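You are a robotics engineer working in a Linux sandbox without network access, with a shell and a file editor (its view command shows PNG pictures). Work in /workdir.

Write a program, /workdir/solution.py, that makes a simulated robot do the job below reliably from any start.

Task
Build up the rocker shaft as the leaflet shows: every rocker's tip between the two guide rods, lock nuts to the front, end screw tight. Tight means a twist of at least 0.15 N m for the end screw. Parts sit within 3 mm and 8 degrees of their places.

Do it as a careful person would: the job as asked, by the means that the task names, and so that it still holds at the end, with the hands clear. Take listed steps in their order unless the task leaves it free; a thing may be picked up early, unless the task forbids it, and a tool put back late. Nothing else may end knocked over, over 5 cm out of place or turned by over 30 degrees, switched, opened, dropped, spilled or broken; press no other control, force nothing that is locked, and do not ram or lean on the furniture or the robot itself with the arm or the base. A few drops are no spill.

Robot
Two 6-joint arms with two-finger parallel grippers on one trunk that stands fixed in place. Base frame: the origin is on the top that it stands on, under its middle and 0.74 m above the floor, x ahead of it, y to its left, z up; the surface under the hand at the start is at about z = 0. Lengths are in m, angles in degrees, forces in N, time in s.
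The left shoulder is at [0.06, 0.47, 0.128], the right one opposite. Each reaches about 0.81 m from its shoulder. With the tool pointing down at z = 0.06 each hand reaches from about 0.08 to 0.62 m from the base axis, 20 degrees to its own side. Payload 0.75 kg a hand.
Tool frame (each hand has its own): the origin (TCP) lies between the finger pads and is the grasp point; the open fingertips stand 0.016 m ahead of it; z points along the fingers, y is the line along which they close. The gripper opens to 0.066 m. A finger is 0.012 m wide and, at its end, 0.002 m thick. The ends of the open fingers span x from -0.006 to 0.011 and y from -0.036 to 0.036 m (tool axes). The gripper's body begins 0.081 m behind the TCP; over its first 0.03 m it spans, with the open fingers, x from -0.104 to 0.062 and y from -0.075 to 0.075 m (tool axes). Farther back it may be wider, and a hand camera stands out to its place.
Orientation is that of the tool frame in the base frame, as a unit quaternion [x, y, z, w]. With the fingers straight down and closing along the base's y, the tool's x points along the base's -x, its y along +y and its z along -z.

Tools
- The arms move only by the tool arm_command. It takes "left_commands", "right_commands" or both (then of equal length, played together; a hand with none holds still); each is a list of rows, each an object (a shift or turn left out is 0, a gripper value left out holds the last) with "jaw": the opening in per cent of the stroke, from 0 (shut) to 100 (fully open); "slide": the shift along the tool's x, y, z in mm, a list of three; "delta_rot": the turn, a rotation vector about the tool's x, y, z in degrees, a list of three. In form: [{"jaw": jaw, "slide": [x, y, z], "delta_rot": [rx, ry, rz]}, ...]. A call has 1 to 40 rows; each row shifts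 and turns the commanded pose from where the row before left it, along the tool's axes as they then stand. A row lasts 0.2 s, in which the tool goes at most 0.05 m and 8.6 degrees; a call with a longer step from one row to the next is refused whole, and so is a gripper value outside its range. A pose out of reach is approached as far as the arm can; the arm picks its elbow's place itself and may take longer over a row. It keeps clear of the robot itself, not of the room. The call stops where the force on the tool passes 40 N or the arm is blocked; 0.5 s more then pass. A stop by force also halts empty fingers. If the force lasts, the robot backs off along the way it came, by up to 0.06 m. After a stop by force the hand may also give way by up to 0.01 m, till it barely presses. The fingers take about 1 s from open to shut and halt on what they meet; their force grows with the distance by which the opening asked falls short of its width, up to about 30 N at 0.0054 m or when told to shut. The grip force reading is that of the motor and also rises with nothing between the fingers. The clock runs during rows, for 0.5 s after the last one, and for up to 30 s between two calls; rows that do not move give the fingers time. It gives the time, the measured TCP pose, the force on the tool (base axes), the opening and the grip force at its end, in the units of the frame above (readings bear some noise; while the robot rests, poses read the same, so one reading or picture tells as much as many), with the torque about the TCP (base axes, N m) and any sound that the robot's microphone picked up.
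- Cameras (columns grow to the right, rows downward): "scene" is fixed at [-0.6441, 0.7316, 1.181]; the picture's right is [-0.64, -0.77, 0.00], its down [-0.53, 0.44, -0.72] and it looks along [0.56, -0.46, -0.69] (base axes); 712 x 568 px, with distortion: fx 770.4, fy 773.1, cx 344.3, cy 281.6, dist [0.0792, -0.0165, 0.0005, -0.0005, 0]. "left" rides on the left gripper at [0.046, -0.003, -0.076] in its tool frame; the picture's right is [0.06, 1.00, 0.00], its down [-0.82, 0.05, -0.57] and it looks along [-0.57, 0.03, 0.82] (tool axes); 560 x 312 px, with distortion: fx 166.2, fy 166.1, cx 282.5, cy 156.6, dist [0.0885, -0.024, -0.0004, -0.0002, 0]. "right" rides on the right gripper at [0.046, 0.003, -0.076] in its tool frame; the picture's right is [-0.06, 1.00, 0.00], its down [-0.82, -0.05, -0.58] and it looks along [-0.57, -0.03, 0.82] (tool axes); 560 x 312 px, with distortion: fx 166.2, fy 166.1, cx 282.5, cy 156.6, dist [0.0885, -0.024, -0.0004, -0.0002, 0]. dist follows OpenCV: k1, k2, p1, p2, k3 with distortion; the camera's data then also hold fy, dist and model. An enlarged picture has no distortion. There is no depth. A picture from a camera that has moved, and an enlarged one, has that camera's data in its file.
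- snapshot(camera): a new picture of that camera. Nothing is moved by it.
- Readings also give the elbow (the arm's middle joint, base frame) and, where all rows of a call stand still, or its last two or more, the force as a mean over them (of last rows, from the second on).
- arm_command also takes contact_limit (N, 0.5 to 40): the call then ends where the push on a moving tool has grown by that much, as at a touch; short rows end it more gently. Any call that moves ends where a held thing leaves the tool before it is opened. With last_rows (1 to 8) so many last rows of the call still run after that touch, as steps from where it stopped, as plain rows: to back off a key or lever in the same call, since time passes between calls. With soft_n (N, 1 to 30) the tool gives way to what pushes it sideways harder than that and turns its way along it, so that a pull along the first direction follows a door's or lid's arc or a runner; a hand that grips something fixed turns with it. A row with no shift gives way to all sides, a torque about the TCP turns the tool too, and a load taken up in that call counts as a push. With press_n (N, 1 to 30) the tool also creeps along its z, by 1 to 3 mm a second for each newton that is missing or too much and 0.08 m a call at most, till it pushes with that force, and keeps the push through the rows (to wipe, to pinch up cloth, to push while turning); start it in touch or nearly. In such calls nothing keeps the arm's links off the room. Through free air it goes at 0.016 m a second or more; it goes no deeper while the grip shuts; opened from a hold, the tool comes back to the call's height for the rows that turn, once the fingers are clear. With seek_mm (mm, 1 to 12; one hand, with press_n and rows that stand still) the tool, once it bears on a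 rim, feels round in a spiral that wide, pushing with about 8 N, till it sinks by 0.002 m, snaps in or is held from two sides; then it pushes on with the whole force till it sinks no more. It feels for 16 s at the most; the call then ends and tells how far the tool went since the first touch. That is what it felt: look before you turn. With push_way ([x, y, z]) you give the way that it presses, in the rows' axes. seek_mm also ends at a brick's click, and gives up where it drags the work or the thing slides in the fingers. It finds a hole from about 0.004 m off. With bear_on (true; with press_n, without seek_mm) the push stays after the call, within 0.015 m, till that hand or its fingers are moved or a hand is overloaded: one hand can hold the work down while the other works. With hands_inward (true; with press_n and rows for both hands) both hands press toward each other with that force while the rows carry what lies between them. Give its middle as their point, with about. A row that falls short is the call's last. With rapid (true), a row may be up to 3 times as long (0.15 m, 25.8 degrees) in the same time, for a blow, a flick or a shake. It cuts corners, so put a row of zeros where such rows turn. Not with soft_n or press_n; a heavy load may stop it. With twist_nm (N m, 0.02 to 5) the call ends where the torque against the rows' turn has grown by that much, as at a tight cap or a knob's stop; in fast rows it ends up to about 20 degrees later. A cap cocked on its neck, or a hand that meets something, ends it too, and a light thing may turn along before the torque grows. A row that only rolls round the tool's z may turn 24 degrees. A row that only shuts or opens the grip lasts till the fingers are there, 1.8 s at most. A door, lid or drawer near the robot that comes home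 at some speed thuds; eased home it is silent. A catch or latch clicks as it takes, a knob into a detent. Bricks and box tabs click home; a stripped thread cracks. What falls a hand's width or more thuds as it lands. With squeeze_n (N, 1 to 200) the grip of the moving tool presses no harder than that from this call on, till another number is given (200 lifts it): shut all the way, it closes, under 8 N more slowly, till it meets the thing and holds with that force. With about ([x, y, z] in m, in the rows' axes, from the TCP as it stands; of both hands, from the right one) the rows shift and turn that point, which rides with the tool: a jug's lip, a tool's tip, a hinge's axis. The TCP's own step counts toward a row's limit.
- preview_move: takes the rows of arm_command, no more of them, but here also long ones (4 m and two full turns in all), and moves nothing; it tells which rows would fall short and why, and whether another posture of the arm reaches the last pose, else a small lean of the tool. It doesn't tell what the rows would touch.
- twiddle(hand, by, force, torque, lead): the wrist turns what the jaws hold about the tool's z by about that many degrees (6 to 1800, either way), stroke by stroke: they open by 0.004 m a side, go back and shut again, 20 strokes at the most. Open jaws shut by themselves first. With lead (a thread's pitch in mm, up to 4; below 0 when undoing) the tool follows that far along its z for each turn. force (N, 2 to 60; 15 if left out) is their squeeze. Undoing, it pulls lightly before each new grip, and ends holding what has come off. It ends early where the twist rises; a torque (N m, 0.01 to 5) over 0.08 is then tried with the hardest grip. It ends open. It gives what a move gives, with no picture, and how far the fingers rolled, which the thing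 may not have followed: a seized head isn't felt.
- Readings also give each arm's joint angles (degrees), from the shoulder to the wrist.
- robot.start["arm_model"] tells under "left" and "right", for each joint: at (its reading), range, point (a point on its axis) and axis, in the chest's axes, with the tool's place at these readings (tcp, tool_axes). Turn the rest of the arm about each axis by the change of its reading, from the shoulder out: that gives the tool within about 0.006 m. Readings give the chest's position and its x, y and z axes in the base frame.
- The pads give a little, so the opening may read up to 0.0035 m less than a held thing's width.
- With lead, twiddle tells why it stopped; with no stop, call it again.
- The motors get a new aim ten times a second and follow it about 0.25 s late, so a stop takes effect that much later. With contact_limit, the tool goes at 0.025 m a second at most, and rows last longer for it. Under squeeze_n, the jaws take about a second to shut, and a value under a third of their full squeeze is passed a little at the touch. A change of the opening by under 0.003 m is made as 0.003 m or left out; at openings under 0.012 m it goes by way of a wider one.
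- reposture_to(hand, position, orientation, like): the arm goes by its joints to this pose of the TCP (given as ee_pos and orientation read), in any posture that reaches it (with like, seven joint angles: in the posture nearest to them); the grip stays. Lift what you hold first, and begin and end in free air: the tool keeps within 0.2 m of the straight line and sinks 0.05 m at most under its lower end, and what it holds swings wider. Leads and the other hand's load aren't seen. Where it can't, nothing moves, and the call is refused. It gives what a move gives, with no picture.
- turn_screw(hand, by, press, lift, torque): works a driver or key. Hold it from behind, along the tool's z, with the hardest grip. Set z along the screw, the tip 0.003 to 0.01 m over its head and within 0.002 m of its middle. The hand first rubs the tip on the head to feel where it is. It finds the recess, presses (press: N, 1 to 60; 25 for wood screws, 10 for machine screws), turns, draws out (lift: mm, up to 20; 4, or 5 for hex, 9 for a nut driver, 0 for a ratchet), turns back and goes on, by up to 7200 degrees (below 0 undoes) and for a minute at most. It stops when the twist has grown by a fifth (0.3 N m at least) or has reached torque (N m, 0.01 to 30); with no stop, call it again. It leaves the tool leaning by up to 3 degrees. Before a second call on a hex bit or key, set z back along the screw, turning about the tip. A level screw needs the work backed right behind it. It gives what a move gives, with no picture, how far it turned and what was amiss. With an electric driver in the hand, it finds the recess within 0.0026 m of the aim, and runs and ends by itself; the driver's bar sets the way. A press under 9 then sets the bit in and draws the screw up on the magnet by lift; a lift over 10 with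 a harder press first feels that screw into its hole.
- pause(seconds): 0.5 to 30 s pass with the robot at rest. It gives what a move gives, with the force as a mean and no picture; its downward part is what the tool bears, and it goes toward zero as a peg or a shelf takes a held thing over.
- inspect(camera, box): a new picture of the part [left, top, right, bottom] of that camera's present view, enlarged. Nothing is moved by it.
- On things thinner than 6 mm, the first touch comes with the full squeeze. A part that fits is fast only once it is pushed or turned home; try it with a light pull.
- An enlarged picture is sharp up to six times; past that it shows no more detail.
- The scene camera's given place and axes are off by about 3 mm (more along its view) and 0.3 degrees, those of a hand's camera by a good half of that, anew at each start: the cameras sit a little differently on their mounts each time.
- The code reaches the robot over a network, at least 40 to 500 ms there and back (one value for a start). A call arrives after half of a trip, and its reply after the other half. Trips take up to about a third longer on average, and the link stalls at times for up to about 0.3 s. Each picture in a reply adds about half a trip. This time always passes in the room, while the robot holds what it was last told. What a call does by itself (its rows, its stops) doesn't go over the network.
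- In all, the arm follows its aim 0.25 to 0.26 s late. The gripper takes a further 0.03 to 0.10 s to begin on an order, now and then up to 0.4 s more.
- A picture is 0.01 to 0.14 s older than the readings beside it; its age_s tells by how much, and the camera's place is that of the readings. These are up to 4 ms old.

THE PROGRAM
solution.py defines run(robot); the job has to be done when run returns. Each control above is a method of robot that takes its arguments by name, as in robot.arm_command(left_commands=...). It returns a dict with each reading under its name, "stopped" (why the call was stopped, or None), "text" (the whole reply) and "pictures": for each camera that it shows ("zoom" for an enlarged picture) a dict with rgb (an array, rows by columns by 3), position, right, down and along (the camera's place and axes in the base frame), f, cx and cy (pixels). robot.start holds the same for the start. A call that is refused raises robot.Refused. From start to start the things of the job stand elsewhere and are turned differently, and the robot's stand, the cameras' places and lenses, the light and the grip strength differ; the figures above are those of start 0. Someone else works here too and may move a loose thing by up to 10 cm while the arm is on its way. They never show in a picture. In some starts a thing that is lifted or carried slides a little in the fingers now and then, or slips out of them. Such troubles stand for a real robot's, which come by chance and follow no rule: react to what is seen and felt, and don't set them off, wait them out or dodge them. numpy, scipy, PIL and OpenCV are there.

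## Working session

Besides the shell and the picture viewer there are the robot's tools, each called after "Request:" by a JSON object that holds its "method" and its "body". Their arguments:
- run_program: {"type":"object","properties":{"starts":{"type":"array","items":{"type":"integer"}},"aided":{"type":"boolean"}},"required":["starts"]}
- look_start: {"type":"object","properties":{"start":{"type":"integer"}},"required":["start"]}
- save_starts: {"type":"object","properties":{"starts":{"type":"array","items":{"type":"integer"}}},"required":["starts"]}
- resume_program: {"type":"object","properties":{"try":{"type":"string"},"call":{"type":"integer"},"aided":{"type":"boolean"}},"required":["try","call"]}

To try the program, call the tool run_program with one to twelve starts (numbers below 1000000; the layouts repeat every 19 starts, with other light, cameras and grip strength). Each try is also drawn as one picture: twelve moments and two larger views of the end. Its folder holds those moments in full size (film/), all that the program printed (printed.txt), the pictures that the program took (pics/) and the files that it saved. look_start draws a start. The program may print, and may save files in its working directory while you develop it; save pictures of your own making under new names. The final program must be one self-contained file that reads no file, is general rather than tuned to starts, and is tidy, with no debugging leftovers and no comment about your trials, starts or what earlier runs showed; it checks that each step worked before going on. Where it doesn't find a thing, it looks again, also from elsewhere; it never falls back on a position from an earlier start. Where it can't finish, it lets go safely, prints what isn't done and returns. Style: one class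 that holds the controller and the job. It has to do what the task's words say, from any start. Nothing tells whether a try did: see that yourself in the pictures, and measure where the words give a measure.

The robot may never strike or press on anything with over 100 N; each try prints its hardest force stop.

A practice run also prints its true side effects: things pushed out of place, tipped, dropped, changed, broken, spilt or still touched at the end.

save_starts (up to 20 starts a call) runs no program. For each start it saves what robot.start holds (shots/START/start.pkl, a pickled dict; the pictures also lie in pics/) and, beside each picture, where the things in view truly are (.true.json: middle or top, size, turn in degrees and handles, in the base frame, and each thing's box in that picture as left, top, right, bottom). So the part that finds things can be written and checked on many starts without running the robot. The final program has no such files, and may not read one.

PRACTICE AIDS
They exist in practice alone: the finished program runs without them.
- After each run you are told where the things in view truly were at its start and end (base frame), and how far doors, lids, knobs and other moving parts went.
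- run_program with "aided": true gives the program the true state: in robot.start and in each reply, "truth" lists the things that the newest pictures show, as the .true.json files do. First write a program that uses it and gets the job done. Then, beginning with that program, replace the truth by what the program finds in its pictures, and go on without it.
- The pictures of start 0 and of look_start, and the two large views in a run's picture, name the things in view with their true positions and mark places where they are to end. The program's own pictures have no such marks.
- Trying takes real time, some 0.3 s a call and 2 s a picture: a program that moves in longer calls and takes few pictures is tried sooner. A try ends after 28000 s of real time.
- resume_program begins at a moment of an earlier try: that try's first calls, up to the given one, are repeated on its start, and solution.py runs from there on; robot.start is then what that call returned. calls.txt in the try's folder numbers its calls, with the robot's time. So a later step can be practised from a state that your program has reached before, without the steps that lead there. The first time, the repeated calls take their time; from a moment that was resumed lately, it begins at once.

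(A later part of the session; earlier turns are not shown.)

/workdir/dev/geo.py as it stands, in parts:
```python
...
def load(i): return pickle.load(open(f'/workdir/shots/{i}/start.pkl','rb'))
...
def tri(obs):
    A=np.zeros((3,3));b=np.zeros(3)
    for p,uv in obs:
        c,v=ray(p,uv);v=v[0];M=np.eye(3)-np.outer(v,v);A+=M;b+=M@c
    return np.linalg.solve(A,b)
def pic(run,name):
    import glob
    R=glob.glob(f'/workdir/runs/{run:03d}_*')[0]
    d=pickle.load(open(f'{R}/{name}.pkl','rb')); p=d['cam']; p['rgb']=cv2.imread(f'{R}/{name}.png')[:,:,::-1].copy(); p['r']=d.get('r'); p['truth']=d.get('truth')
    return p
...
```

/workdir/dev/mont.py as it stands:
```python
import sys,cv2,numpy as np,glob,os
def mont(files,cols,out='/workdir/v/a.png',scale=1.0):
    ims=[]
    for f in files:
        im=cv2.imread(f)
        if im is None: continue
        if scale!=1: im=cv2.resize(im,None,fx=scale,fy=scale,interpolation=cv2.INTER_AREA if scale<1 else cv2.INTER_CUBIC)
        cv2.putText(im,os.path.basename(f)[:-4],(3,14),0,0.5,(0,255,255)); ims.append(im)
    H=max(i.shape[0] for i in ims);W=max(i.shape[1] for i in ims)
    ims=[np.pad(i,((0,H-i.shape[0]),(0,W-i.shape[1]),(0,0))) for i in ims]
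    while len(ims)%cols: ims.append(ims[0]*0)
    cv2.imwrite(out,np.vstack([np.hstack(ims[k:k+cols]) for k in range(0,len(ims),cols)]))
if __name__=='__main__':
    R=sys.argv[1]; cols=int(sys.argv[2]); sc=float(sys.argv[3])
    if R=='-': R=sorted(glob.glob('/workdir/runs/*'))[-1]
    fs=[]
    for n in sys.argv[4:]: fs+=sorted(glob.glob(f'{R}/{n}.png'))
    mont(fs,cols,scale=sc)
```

Request:
{"method": "run_program", "body": {"starts": [7,0,13,11], "aided": true}}

```text
start 7: the program ran to its end; ended at 65 s after 54 calls; force stops 0; side effects: none; picture: runs/010_start7/film.png
truly, at the start (base frame, m): thrust collar middle [0.097, -0.033, 0.005], turned -120.0 degrees; exhaust rocker middle [0.124, 0.127, 0.008], turned -63.0 degrees; shaft pedestal middle [0.143, -0.201, 0.01], turned -114.0 degrees; intake rocker middle [0.2, 0.155, 0.008], turned -93.0 degrees; spacer sleeve middle [0.088, -0.121, 0.01], turned -106.0 degrees; intake rocker middle [0.267, 0.147, 0.008], turned -75.0 degrees; shaft pedestal middle [0.264, -0.183, 0.01], turned -77.0 degrees; exhaust rocker middle [0.211, 0.269, 0.008], turned -80.0 degrees; spacer sleeve middle [0.167, -0.272, 0.01], turned -98.0 degrees; exhaust rocker middle [0.334, 0.253, 0.008], turned -87.0 degrees; shaft pedestal middle [0.431, -0.16, 0.01], turned -104.0 degrees; intake rocker middle [0.342, 0.09, 0.008], turned -79.0 degrees; thrust collar middle [0.368, -0.086, 0.005], turned -73.0 degrees; shaft end cap middle [0.415, -0.227, 0.006], turned -56.0 degrees; end screw middle [0.257, -0.327, 0.031], turned -95.0 degrees; hex key middle [0.327, -0.332, 0.048], turned -95.0 degrees
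truly, at the end (base frame, m): thrust collar middle [0.097, -0.033, 0.005], turned -120.0 degrees; exhaust rocker middle [0.124, 0.127, 0.008], turned -63.0 degrees; shaft pedestal middle [0.143, -0.201, 0.01], turned -114.0 degrees; intake rocker middle [0.2, 0.155, 0.008], turned -93.0 degrees; spacer sleeve middle [0.088, -0.121, 0.01], turned -106.0 degrees; intake rocker middle [0.267, 0.147, 0.008], turned -75.0 degrees; shaft pedestal middle [0.264, -0.183, 0.01], turned -77.0 degrees; exhaust rocker middle [0.211, 0.269, 0.008], turned -80.0 degrees; spacer sleeve middle [0.167, -0.272, 0.01], turned -98.0 degrees; exhaust rocker middle [0.334, 0.253, 0.008], turned -87.0 degrees; shaft pedestal middle [0.431, -0.16, 0.01], turned -104.0 degrees; intake rocker middle [0.342, 0.09, 0.008], turned -79.0 degrees; thrust collar middle [0.368, -0.086, 0.005], turned -73.0 degrees; shaft end cap middle [0.415, -0.227, 0.006], turned -56.0 degrees; end screw middle [0.257, -0.327, 0.031], turned -95.0 degrees; hex key middle [0.327, -0.332, 0.048], turned -95.0 degrees
jaw t=53.5 right p=[ 0.3022 -0.2016  0.2008] err_mm=[ 2.2 -1.6  0.8] err_deg=[-0.5 -0.9  0.1] F=[1.2, 0.2, 3.1] w=0.0659 g=0.0 q=[35.3, -11.3, 0.0, 112.7, 26.4, 62.5, 116.0]  
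jaw t=55.8 right p=[ 0.3015 -0.2008  0.2006] err_mm=[ 1.5 -0.8  0.6] err_deg=[-0.3 -0.6  0.1] F=[0.1, -0.2, 3.1] w=0.046 g=0.1 q=[35.4, -11.3, 0.0, 112.8, 26.7, 62.5, 116.0]  
jaw t=58.2 right p=[ 0.3014 -0.201   0.2001] err_mm=[ 1.4 -1.   0.1] err_deg=[-0.4 -0.6  0.1] F=[1.1, -1.0, 2.0] w=0.03 g=0.1 q=[35.4, -11.2, 0.0, 112.8, 26.7, 62.5, 116.0]  
jaw t=60.6 right p=[ 0.3015 -0.2017  0.1995] err_mm=[ 1.5 -1.7 -0.5] err_deg=[-0.5 -0.7 -0. ] F=[-0.3, -2.1, 1.6] w=0.013 g=0.1 q=[35.4, -11.2, 0.0, 112.9, 26.6, 62.5, 116.0]  
jaw t=62.9 right p=[ 0.3005 -0.201   0.1986] err_mm=[ 0.5 -1.  -1.4] err_deg=[-0.5 -0.2  0.1] F=[-2.4, -0.1, 0.3] w=0.0 g=20.1 q=[35.4, -11.0, 0.0, 112.9, 26.9, 62.7, 116.0]

start 0: the program ran to its end; ended at 37 s after 38 calls; force stops 0; side effects: none; picture: runs/010_start0/film.png
truly, at the start (base frame, m): thrust collar middle [0.092, -0.115, 0.005], turned -106.0 degrees; exhaust rocker middle [0.027, 0.161, 0.008], turned -78.0 degrees; shaft pedestal middle [-0.002, -0.153, 0.01], turned -91.0 degrees; intake rocker middle [0.095, 0.197, 0.008], turned -89.0 degrees; spacer sleeve middle [0.152, -0.199, 0.01], turned -124.0 degrees; intake rocker middle [0.164, 0.143, 0.008], turned -89.0 degrees; shaft pedestal middle [0.06, -0.195, 0.01], turned -99.0 degrees; exhaust rocker middle [0.149, 0.26, 0.008], turned -91.0 degrees; spacer sleeve middle [0.098, -0.273, 0.01], turned -121.0 degrees; exhaust rocker middle [0.205, 0.29, 0.008], turned -98.0 degrees; shaft pedestal middle [0.255, -0.082, 0.01], turned -72.0 degrees; intake rocker middle [0.28, 0.03, 0.008], turned -67.0 degrees; thrust collar middle [0.177, -0.123, 0.005], turned -93.0 degrees; shaft end cap middle [0.275, -0.158, 0.006], turned -105.0 degrees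; end screw middle [0.261, -0.342, 0.031], turned -78.0 degrees; hex key middle [0.329, -0.328, 0.048], turned -78.0 degrees
truly, at the end (base frame, m): thrust collar middle [0.092, -0.115, 0.005], turned -106.0 degrees; exhaust rocker middle [0.027, 0.161, 0.008], turned -78.0 degrees; shaft pedestal middle [-0.002, -0.153, 0.01], turned -91.0 degrees; intake rocker middle [0.095, 0.197, 0.008], turned -89.0 degrees; spacer sleeve middle [0.152, -0.199, 0.01], turned -124.0 degrees; intake rocker middle [0.164, 0.143, 0.008], turned -89.0 degrees; shaft pedestal middle [0.06, -0.195, 0.01], turned -99.0 degrees; exhaust rocker middle [0.149, 0.26, 0.008], turned -91.0 degrees; spacer sleeve middle [0.098, -0.273, 0.01], turned -121.0 degrees; exhaust rocker middle [0.205, 0.29, 0.008], turned -98.0 degrees; shaft pedestal middle [0.255, -0.082, 0.01], turned -72.0 degrees; intake rocker middle [0.28, 0.03, 0.008], turned -67.0 degrees; thrust collar middle [0.177, -0.123, 0.005], turned -93.0 degrees; shaft end cap middle [0.275, -0.158, 0.006], turned -105.0 degrees; end screw middle [0.261, -0.342, 0.031], turned -78.0 degrees; hex key middle [0.329, -0.328, 0.048], turned -78.0 degrees

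start 13: the program ran to its end; ended at 41 s after 38 calls; force stops 0; side effects: none; picture: runs/010_start13/film.png
truly, at the start (base frame, m): thrust collar middle [0.216, 0.138, 0.005], turned 108.0 degrees; exhaust rocker middle [0.255, -0.285, 0.008], turned 118.0 degrees; shaft pedestal middle [0.32, 0.167, 0.01], turned 56.0 degrees; intake rocker middle [0.296, -0.138, 0.008], turned 130.0 degrees; spacer sleeve middle [0.214, 0.253, 0.01], turned 96.0 degrees; intake rocker middle [0.2, -0.182, 0.008], turned 80.0 degrees; shaft pedestal middle [0.2, 0.196, 0.01], turned 73.0 degrees; exhaust rocker middle [0.14, -0.301, 0.008], turned 94.0 degrees; spacer sleeve middle [0.076, 0.183, 0.01], turned 97.0 degrees; exhaust rocker middle [0.05, -0.298, 0.008], turned 71.0 degrees; shaft pedestal middle [-0.086, 0.077, 0.01], turned 119.0 degrees; intake rocker middle [0.109, -0.185, 0.008], turned 77.0 degrees; shaft end cap middle [0.091, 0.248, 0.006], turned 125.0 degrees; end screw middle [0.241, 0.32, 0.031], turned 83.0 degrees; hex key middle [0.172, 0.329, 0.048], turned 83.0 degrees; screw block middle [0.206, 0.324, 0.018], turned 83.0 degrees
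truly, at the end (base frame, m): thrust collar middle [0.216, 0.138, 0.005], turned 108.0 degrees; exhaust rocker middle [0.255, -0.285, 0.008], turned 118.0 degrees; shaft pedestal middle [0.32, 0.167, 0.01], turned 56.0 degrees; intake rocker middle [0.296, -0.138, 0.008], turned 130.0 degrees; spacer sleeve middle [0.214, 0.253, 0.01], turned 96.0 degrees; intake rocker middle [0.2, -0.182, 0.008], turned 80.0 degrees; shaft pedestal middle [0.2, 0.196, 0.01], turned 73.0 degrees; exhaust rocker middle [0.14, -0.301, 0.008], turned 94.0 degrees; spacer sleeve middle [0.076, 0.183, 0.01], turned 97.0 degrees; exhaust rocker middle [0.05, -0.298, 0.008], turned 71.0 degrees; shaft pedestal middle [-0.086, 0.077, 0.01], turned 119.0 degrees; intake rocker middle [0.109, -0.185, 0.008], turned 77.0 degrees; thrust collar middle [0.033, 0.087, 0.005], turned 86.0 degrees; shaft end cap middle [0.091, 0.248, 0.006], turned 125.0 degrees; end screw middle [0.241, 0.32, 0.031], turned 83.0 degrees; hex key middle [0.172, 0.329, 0.048], turned 83.0 degrees

start 11: the program ran to its end; ended at 48 s after 38 calls; force stops 0; side effects: none; picture: runs/010_start11/film.png
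truly, at the start (base frame, m): thrust collar middle [0.068, -0.074, 0.005], turned -68.0 degrees; exhaust rocker middle [-0.02, 0.187, 0.008], turned -99.0 degrees; shaft pedestal middle [0.098, -0.15, 0.01], turned -68.0 degrees; intake rocker middle [0.048, 0.121, 0.008], turned -108.0 degrees; spacer sleeve middle [-0.002, -0.115, 0.01], turned -56.0 degrees; intake rocker middle [0.138, 0.205, 0.008], turned -85.0 degrees; shaft pedestal middle [0.265, -0.07, 0.01], turned -94.0 degrees; exhaust rocker middle [0.063, 0.273, 0.008], turned -55.0 degrees; spacer sleeve middle [0.235, -0.154, 0.01], turned -58.0 degrees; exhaust rocker middle [0.205, 0.357, 0.008], turned -62.0 degrees; shaft pedestal middle [0.334, -0.02, 0.01], turned -56.0 degrees; intake rocker middle [0.304, 0.07, 0.008], turned -127.0 degrees; thrust collar middle [0.184, -0.061, 0.005], turned -90.0 degrees; shaft end cap middle [0.342, -0.106, 0.006], turned -73.0 degrees; end screw middle [0.22, -0.283, 0.031], turned -79.0 degrees; leaflet middle [0.438, 0.43, 0.133], turned -89.0 degrees
truly, at the end (base frame, m): thrust collar middle [0.068, -0.074, 0.005], turned -68.0 degrees; exhaust rocker middle [-0.02, 0.187, 0.008], turned -99.0 degrees; shaft pedestal middle [0.098, -0.15, 0.01], turned -68.0 degrees; intake rocker middle [0.048, 0.121, 0.008], turned -108.0 degrees; spacer sleeve middle [-0.002, -0.115, 0.01], turned -56.0 degrees; intake rocker middle [0.138, 0.205, 0.008], turned -85.0 degrees; shaft pedestal middle [0.265, -0.07, 0.01], turned -94.0 degrees; exhaust rocker middle [0.063, 0.273, 0.008], turned -55.0 degrees; spacer sleeve middle [0.235, -0.154, 0.01], turned -58.0 degrees; exhaust rocker middle [0.205, 0.357, 0.008], turned -62.0 degrees; shaft pedestal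 middle [0.334, -0.02, 0.01], turned -56.0 degrees; intake rocker middle [0.304, 0.07, 0.008], turned -127.0 degrees; thrust collar middle [0.184, -0.061, 0.005], turned -90.0 degrees; shaft end cap middle [0.342, -0.106, 0.006], turned -73.0 degrees; end screw middle [0.22, -0.283, 0.031], turned -79.0 degrees; hex key middle [0.289, -0.27, 0.048], turned -79.0 degrees
```

```bash
cd /workdir && python3 dev/mont.py runs/010_start11 4 0.8 'l[012]?' 'r[012]?'
```

```text
(no output)
```

View /workdir/v/a.png

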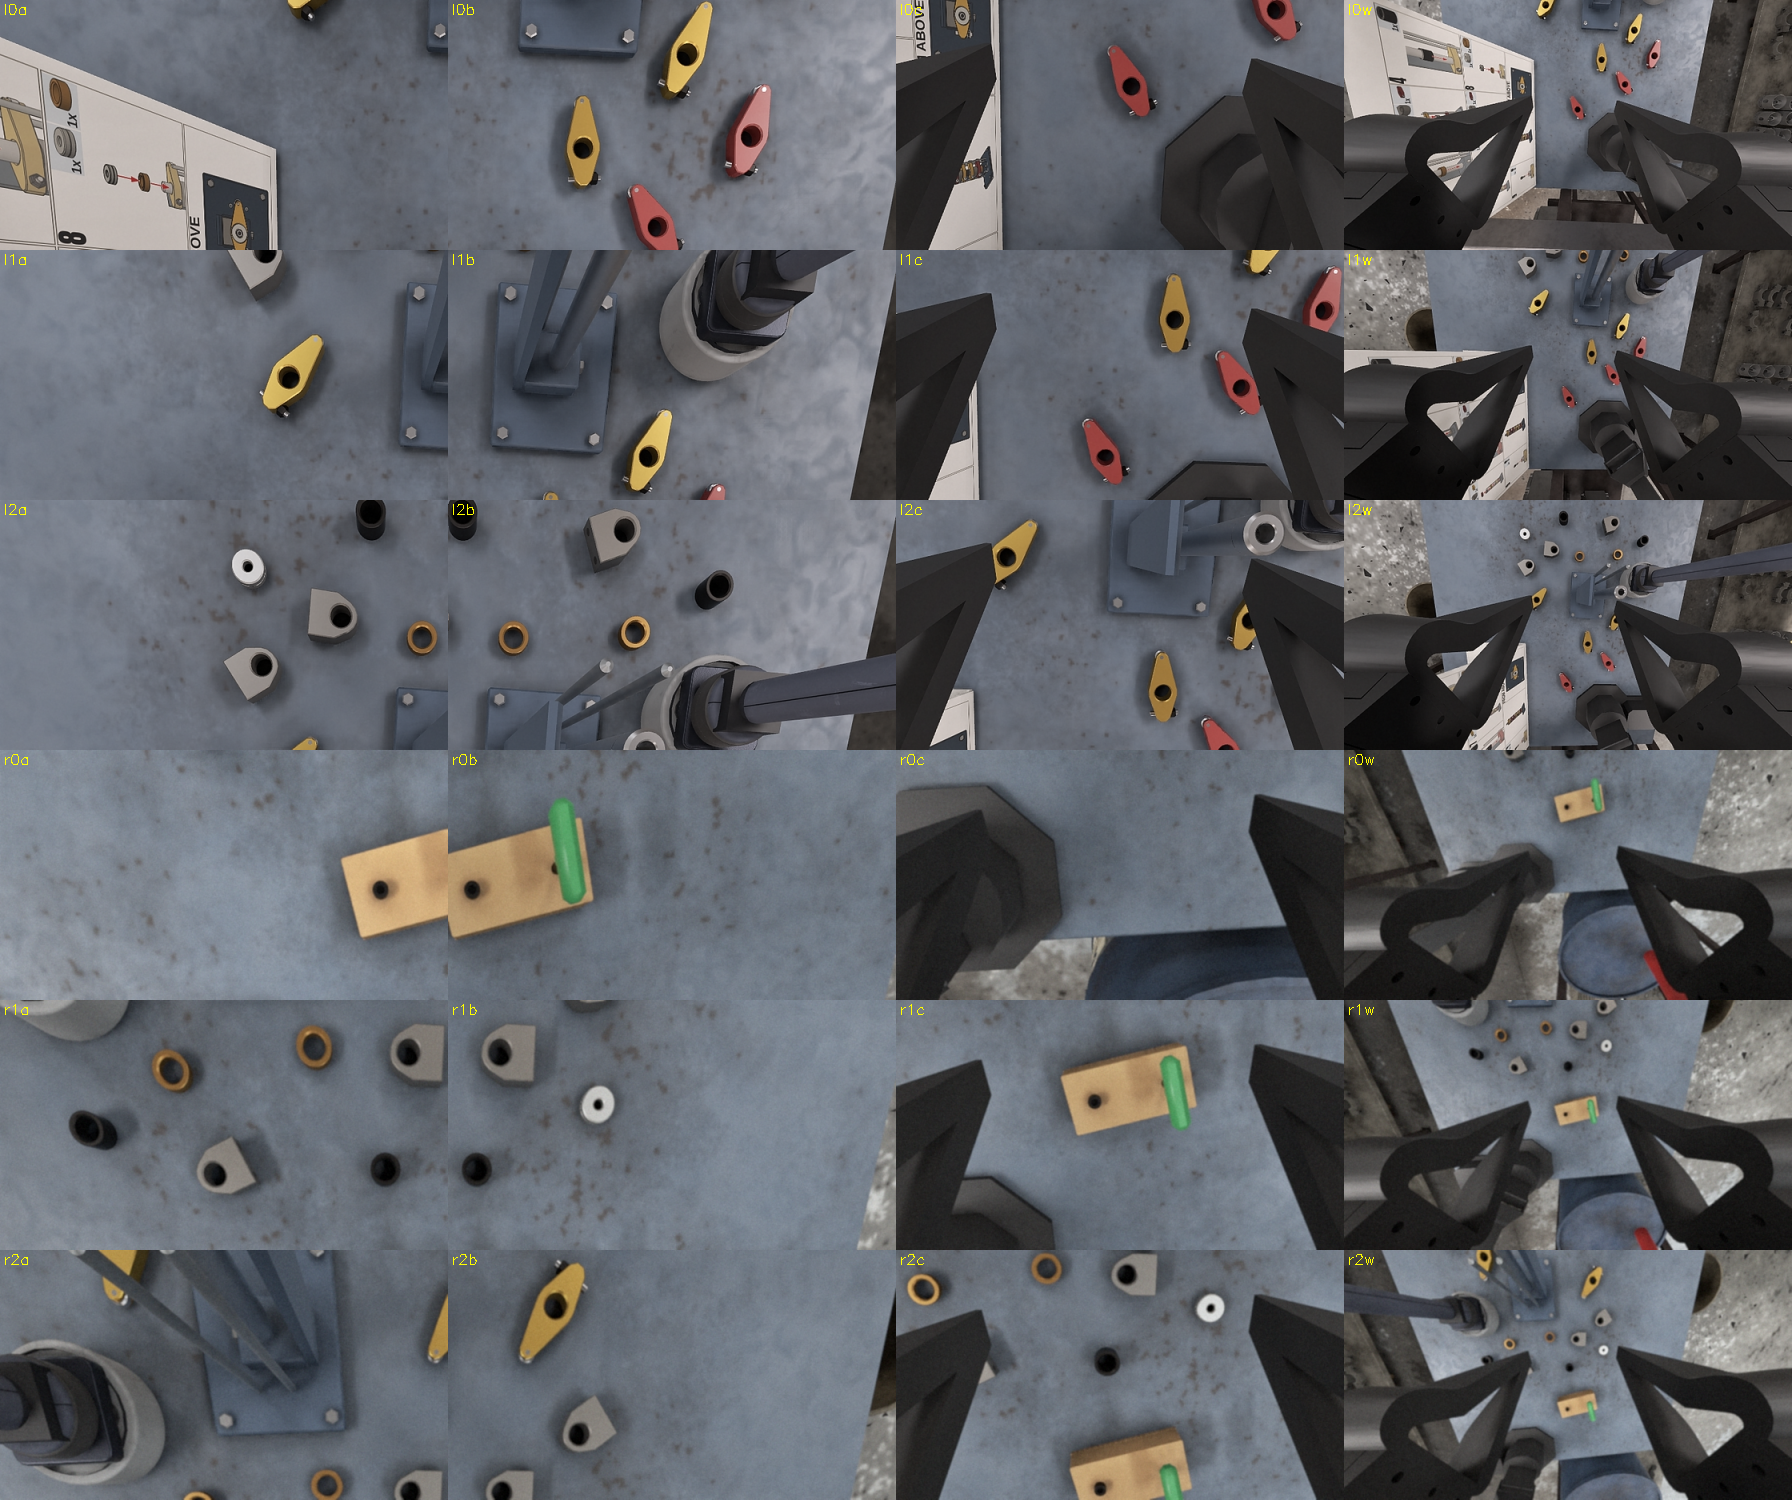

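```bash
cd /workdir && python3 dev/mont.py runs/010_start7 3 1 f100 f45 f0 fz70 fz45 fz20 lj rj fz0
```

```text
(no output)
```

View /workdir/v/a.png

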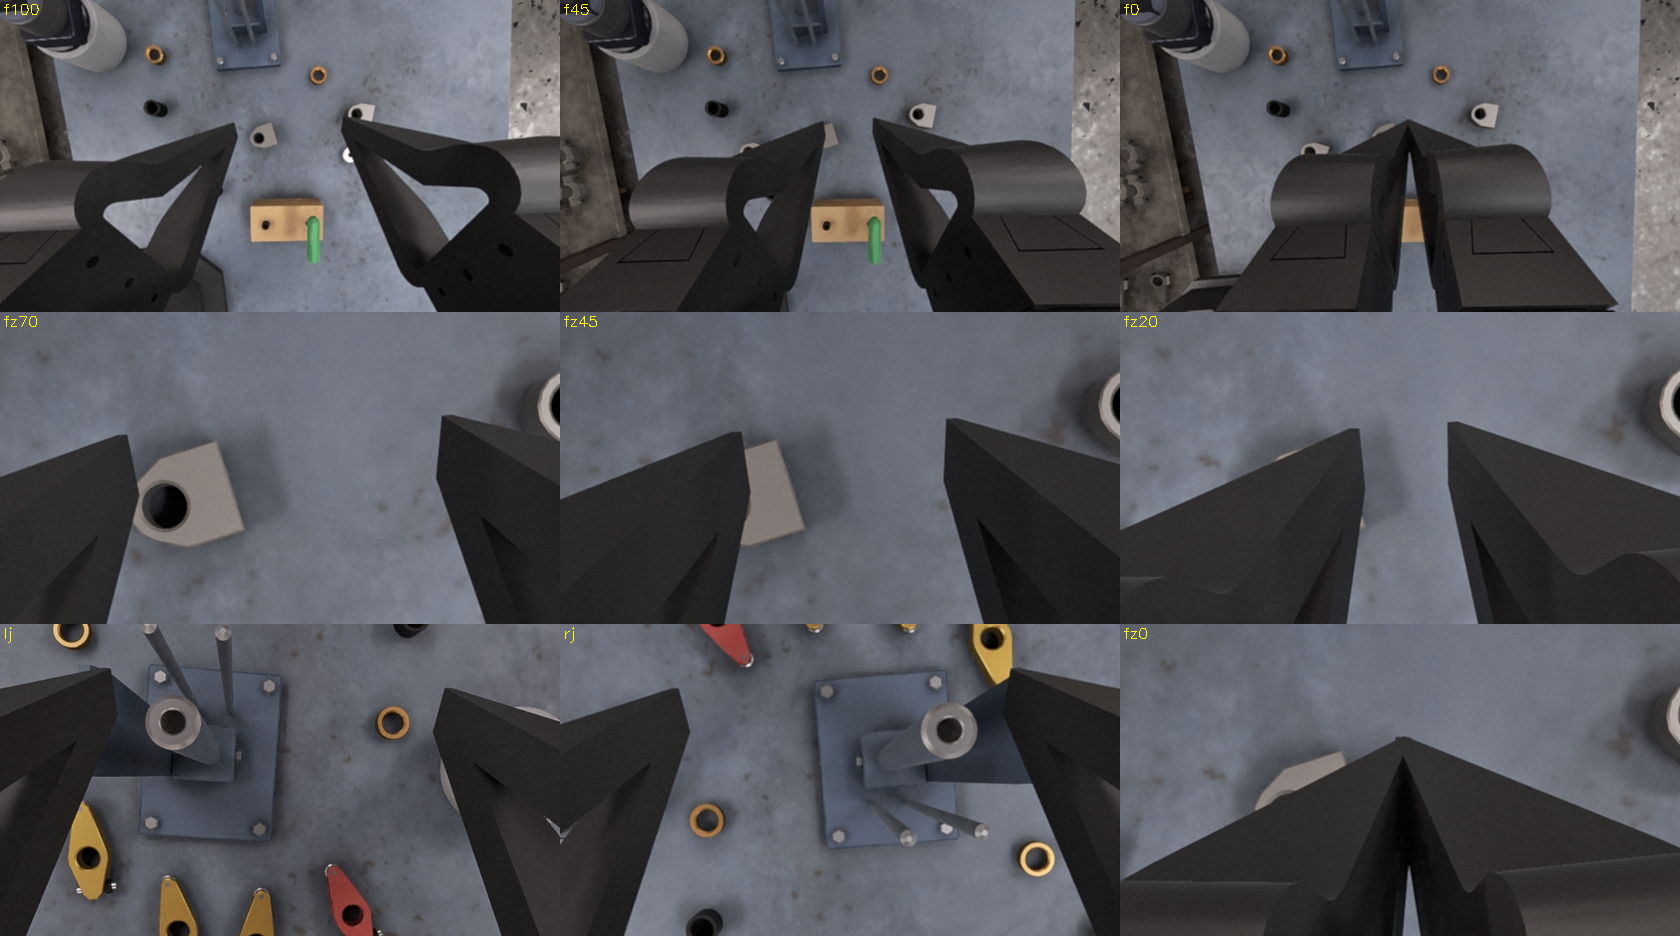

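```bash
cd /workdir && python3 - <<'E'
import sys; sys.path.insert(0,'dev')
from geo import *
from scipy.spatial.transform import Rotation as Rot
def pc(n): 
    d=pickle.load(open(f'runs/010_start7/{n}.pkl','rb')); p=d['cam']; p['r']=d['r']; return p
s=load(7); T=Rot.from_quat(s['right_orientation']).as_matrix(); p0=s['pictures']['right']
M=np.array([p0['right'],p0['down'],p0['along']])@T; t=T.T@(p0['position']-np.array(s['right_ee_pos'])); print(M,t)
for h in('left','right'):
    ts=[];Ms=[]
    for i in range(19):
        s=load(i); T=Rot.from_quat(s[h+'_orientation']).as_matrix(); p0=s['pictures'][h]
        Ms.append(np.array([p0['right'],p0['down'],p0['along']])@T); ts.append(T.T@(p0['position']-np.array(s[h+'_ee_pos'])))
    print(h,np.mean(Ms,0).round(4).tolist(),np.std(Ms,0).max(),np.mean(ts,0)*1000,np.std(ts,0)*1000)
def T3(sg,*obs):
    o=[]
    for n,uv in obs:
        p=pc(n); w=p['r']['right_gripper_width']; q=dict(p); q['right'],q['down'],q['along']=M; q['position']=t-np.array([0,sg*w/2,0]); o.append((q,uv))
    return (tri(o)*1000).round(1)
print('L far',T3(-1,('fz70',(127,123)),('fz45',(181,120)),('fz20',(239,117))))
print('L near',T3(-1,('fz70',(138,184)),('fz45',(190,180)),('fz20',(244,178))))
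print('R far',T3(1,('fz70',(443,104)),('fz45',(387,107)),('fz20',(328,110))))
print('R near',T3(1,('fz70',(437,166)),('fz45',(384,169)),('fz20',(328,172))))
print('L notch',T3(-1,('fz70',(97,224)),('fz45',(157,221)),('fz20',(223,217))))
print('R notch',T3(1,('fz70',(482,205)),('fz45',(418,207)),('fz20',(348,212))))
print('L hole',T3(-1,('f100',(103,215)),('f45',(183,208))), 'R',T3(1,('f100',(489,202)),('f45',(398,201))))
print('L base',T3(-1,('f100',(183,291)),('f45',(225,289)),('f0',(272,289))),'R',T3(1,('f100',(415,286)),('f45',(355,285)),('f0',(319,287))))
print('screw',T3(-1,('f100',(93,262)),('f45',(177,259))),T3(-1,('f100',(154,298)),('f45',(213,293))))
print('loop outer',T3(-1,('f45',(70,223)),('f0',(153,222))),T3(1,('f45',(525,208)),('f0',(430,211))))
print('loop inner',T3(-1,('f100',(78,228)),('f45',(170,224)),('f0',(250,220))))
print('loop top outer',T3(-1,('f45',(115,157)),('f0',(180,155))),T3(1,('f45',(478,142)),('f0',(395,145))))
E
```

```text
[[-0.0602  0.9982 -0.    ]
 [-0.8165 -0.0492 -0.5753]
 [-0.5743 -0.0346  0.8179]] [ 0.0457  0.002  -0.076 ]
left [[0.0603, 0.9982, -0.0002], [-0.8166, 0.0492, -0.5751], [-0.5741, 0.0348, 0.8181]] 0.0017281144967190947 [ 46.3535  -2.9046 -76.6862] [0.553  0.7325 0.1455]
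right [[-0.0598, 0.9982, -0.0005], [-0.8165, -0.0492, -0.5752], [-0.5742, -0.034, 0.818]] 0.0010577120455425328 [ 46.5055   2.6365 -76.125 ] [0.5596 0.7823 0.1356]
L far [ 7.5  0.5 16.7]
L near [-2.4  0.4 16.5]
R far [ 7.8  0.5 16.2]
R near [-1.9  0.3 15.9]
L notch [ 1.3 -1.3 -1.3]
R notch [ 2.7  1.7 -4. ]
L hole [ 17.4  -7.3 -54.2] R [ 17.    8.5 -54.3]
L base [-26.2  -8.3 -56.1] R [-25.2   8.2 -56.2]
screw [ 10.7  -7.7 -61.2] [-14.9  -8.9 -60.5]
loop outer [ 22.2 -22.2 -59.9] [ 21.3  24.4 -59.4]
loop inner [ 19.4  -6.3 -58.7]
loop top outer [ 26.8 -22.9 -46.5] [ 28.6  21.3 -50.1]
```

```bash
cd /workdir
python3 - <<'E'
import sys; sys.path.insert(0,'dev')
from geo import *
ims=[]
for r,n,box in ((7,'j0z',(0,0,560,312)),(7,'j1z',(0,0,560,312)),(8,'j3z',(0,0,560,312)),(8,'j4z',(0,0,560,312)),(8,'r0z',(0,0,560,312)),(8,'r1z',(0,0,560,312)),(8,'sz',(0,0,560,312)),(7,'p3z',(0,0,560,312))):
    im=pic(r,n)['rgb'][:,:,::-1].astype(float); im=(255*(im/im.max())**0.7).astype(np.uint8).copy(); cv2.putText(im,n,(3,14),0,0.5,(0,255,255)); ims.append(im)
ims.append(cv2.resize(cv2.imread('runs/010_start13/scene.png'),(560,446))[60:372])
cv2.imwrite('v/a.png',np.vstack([np.hstack(ims[k:k+3]) for k in range(0,9,3)]))
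E
```

```text
(no output)
```

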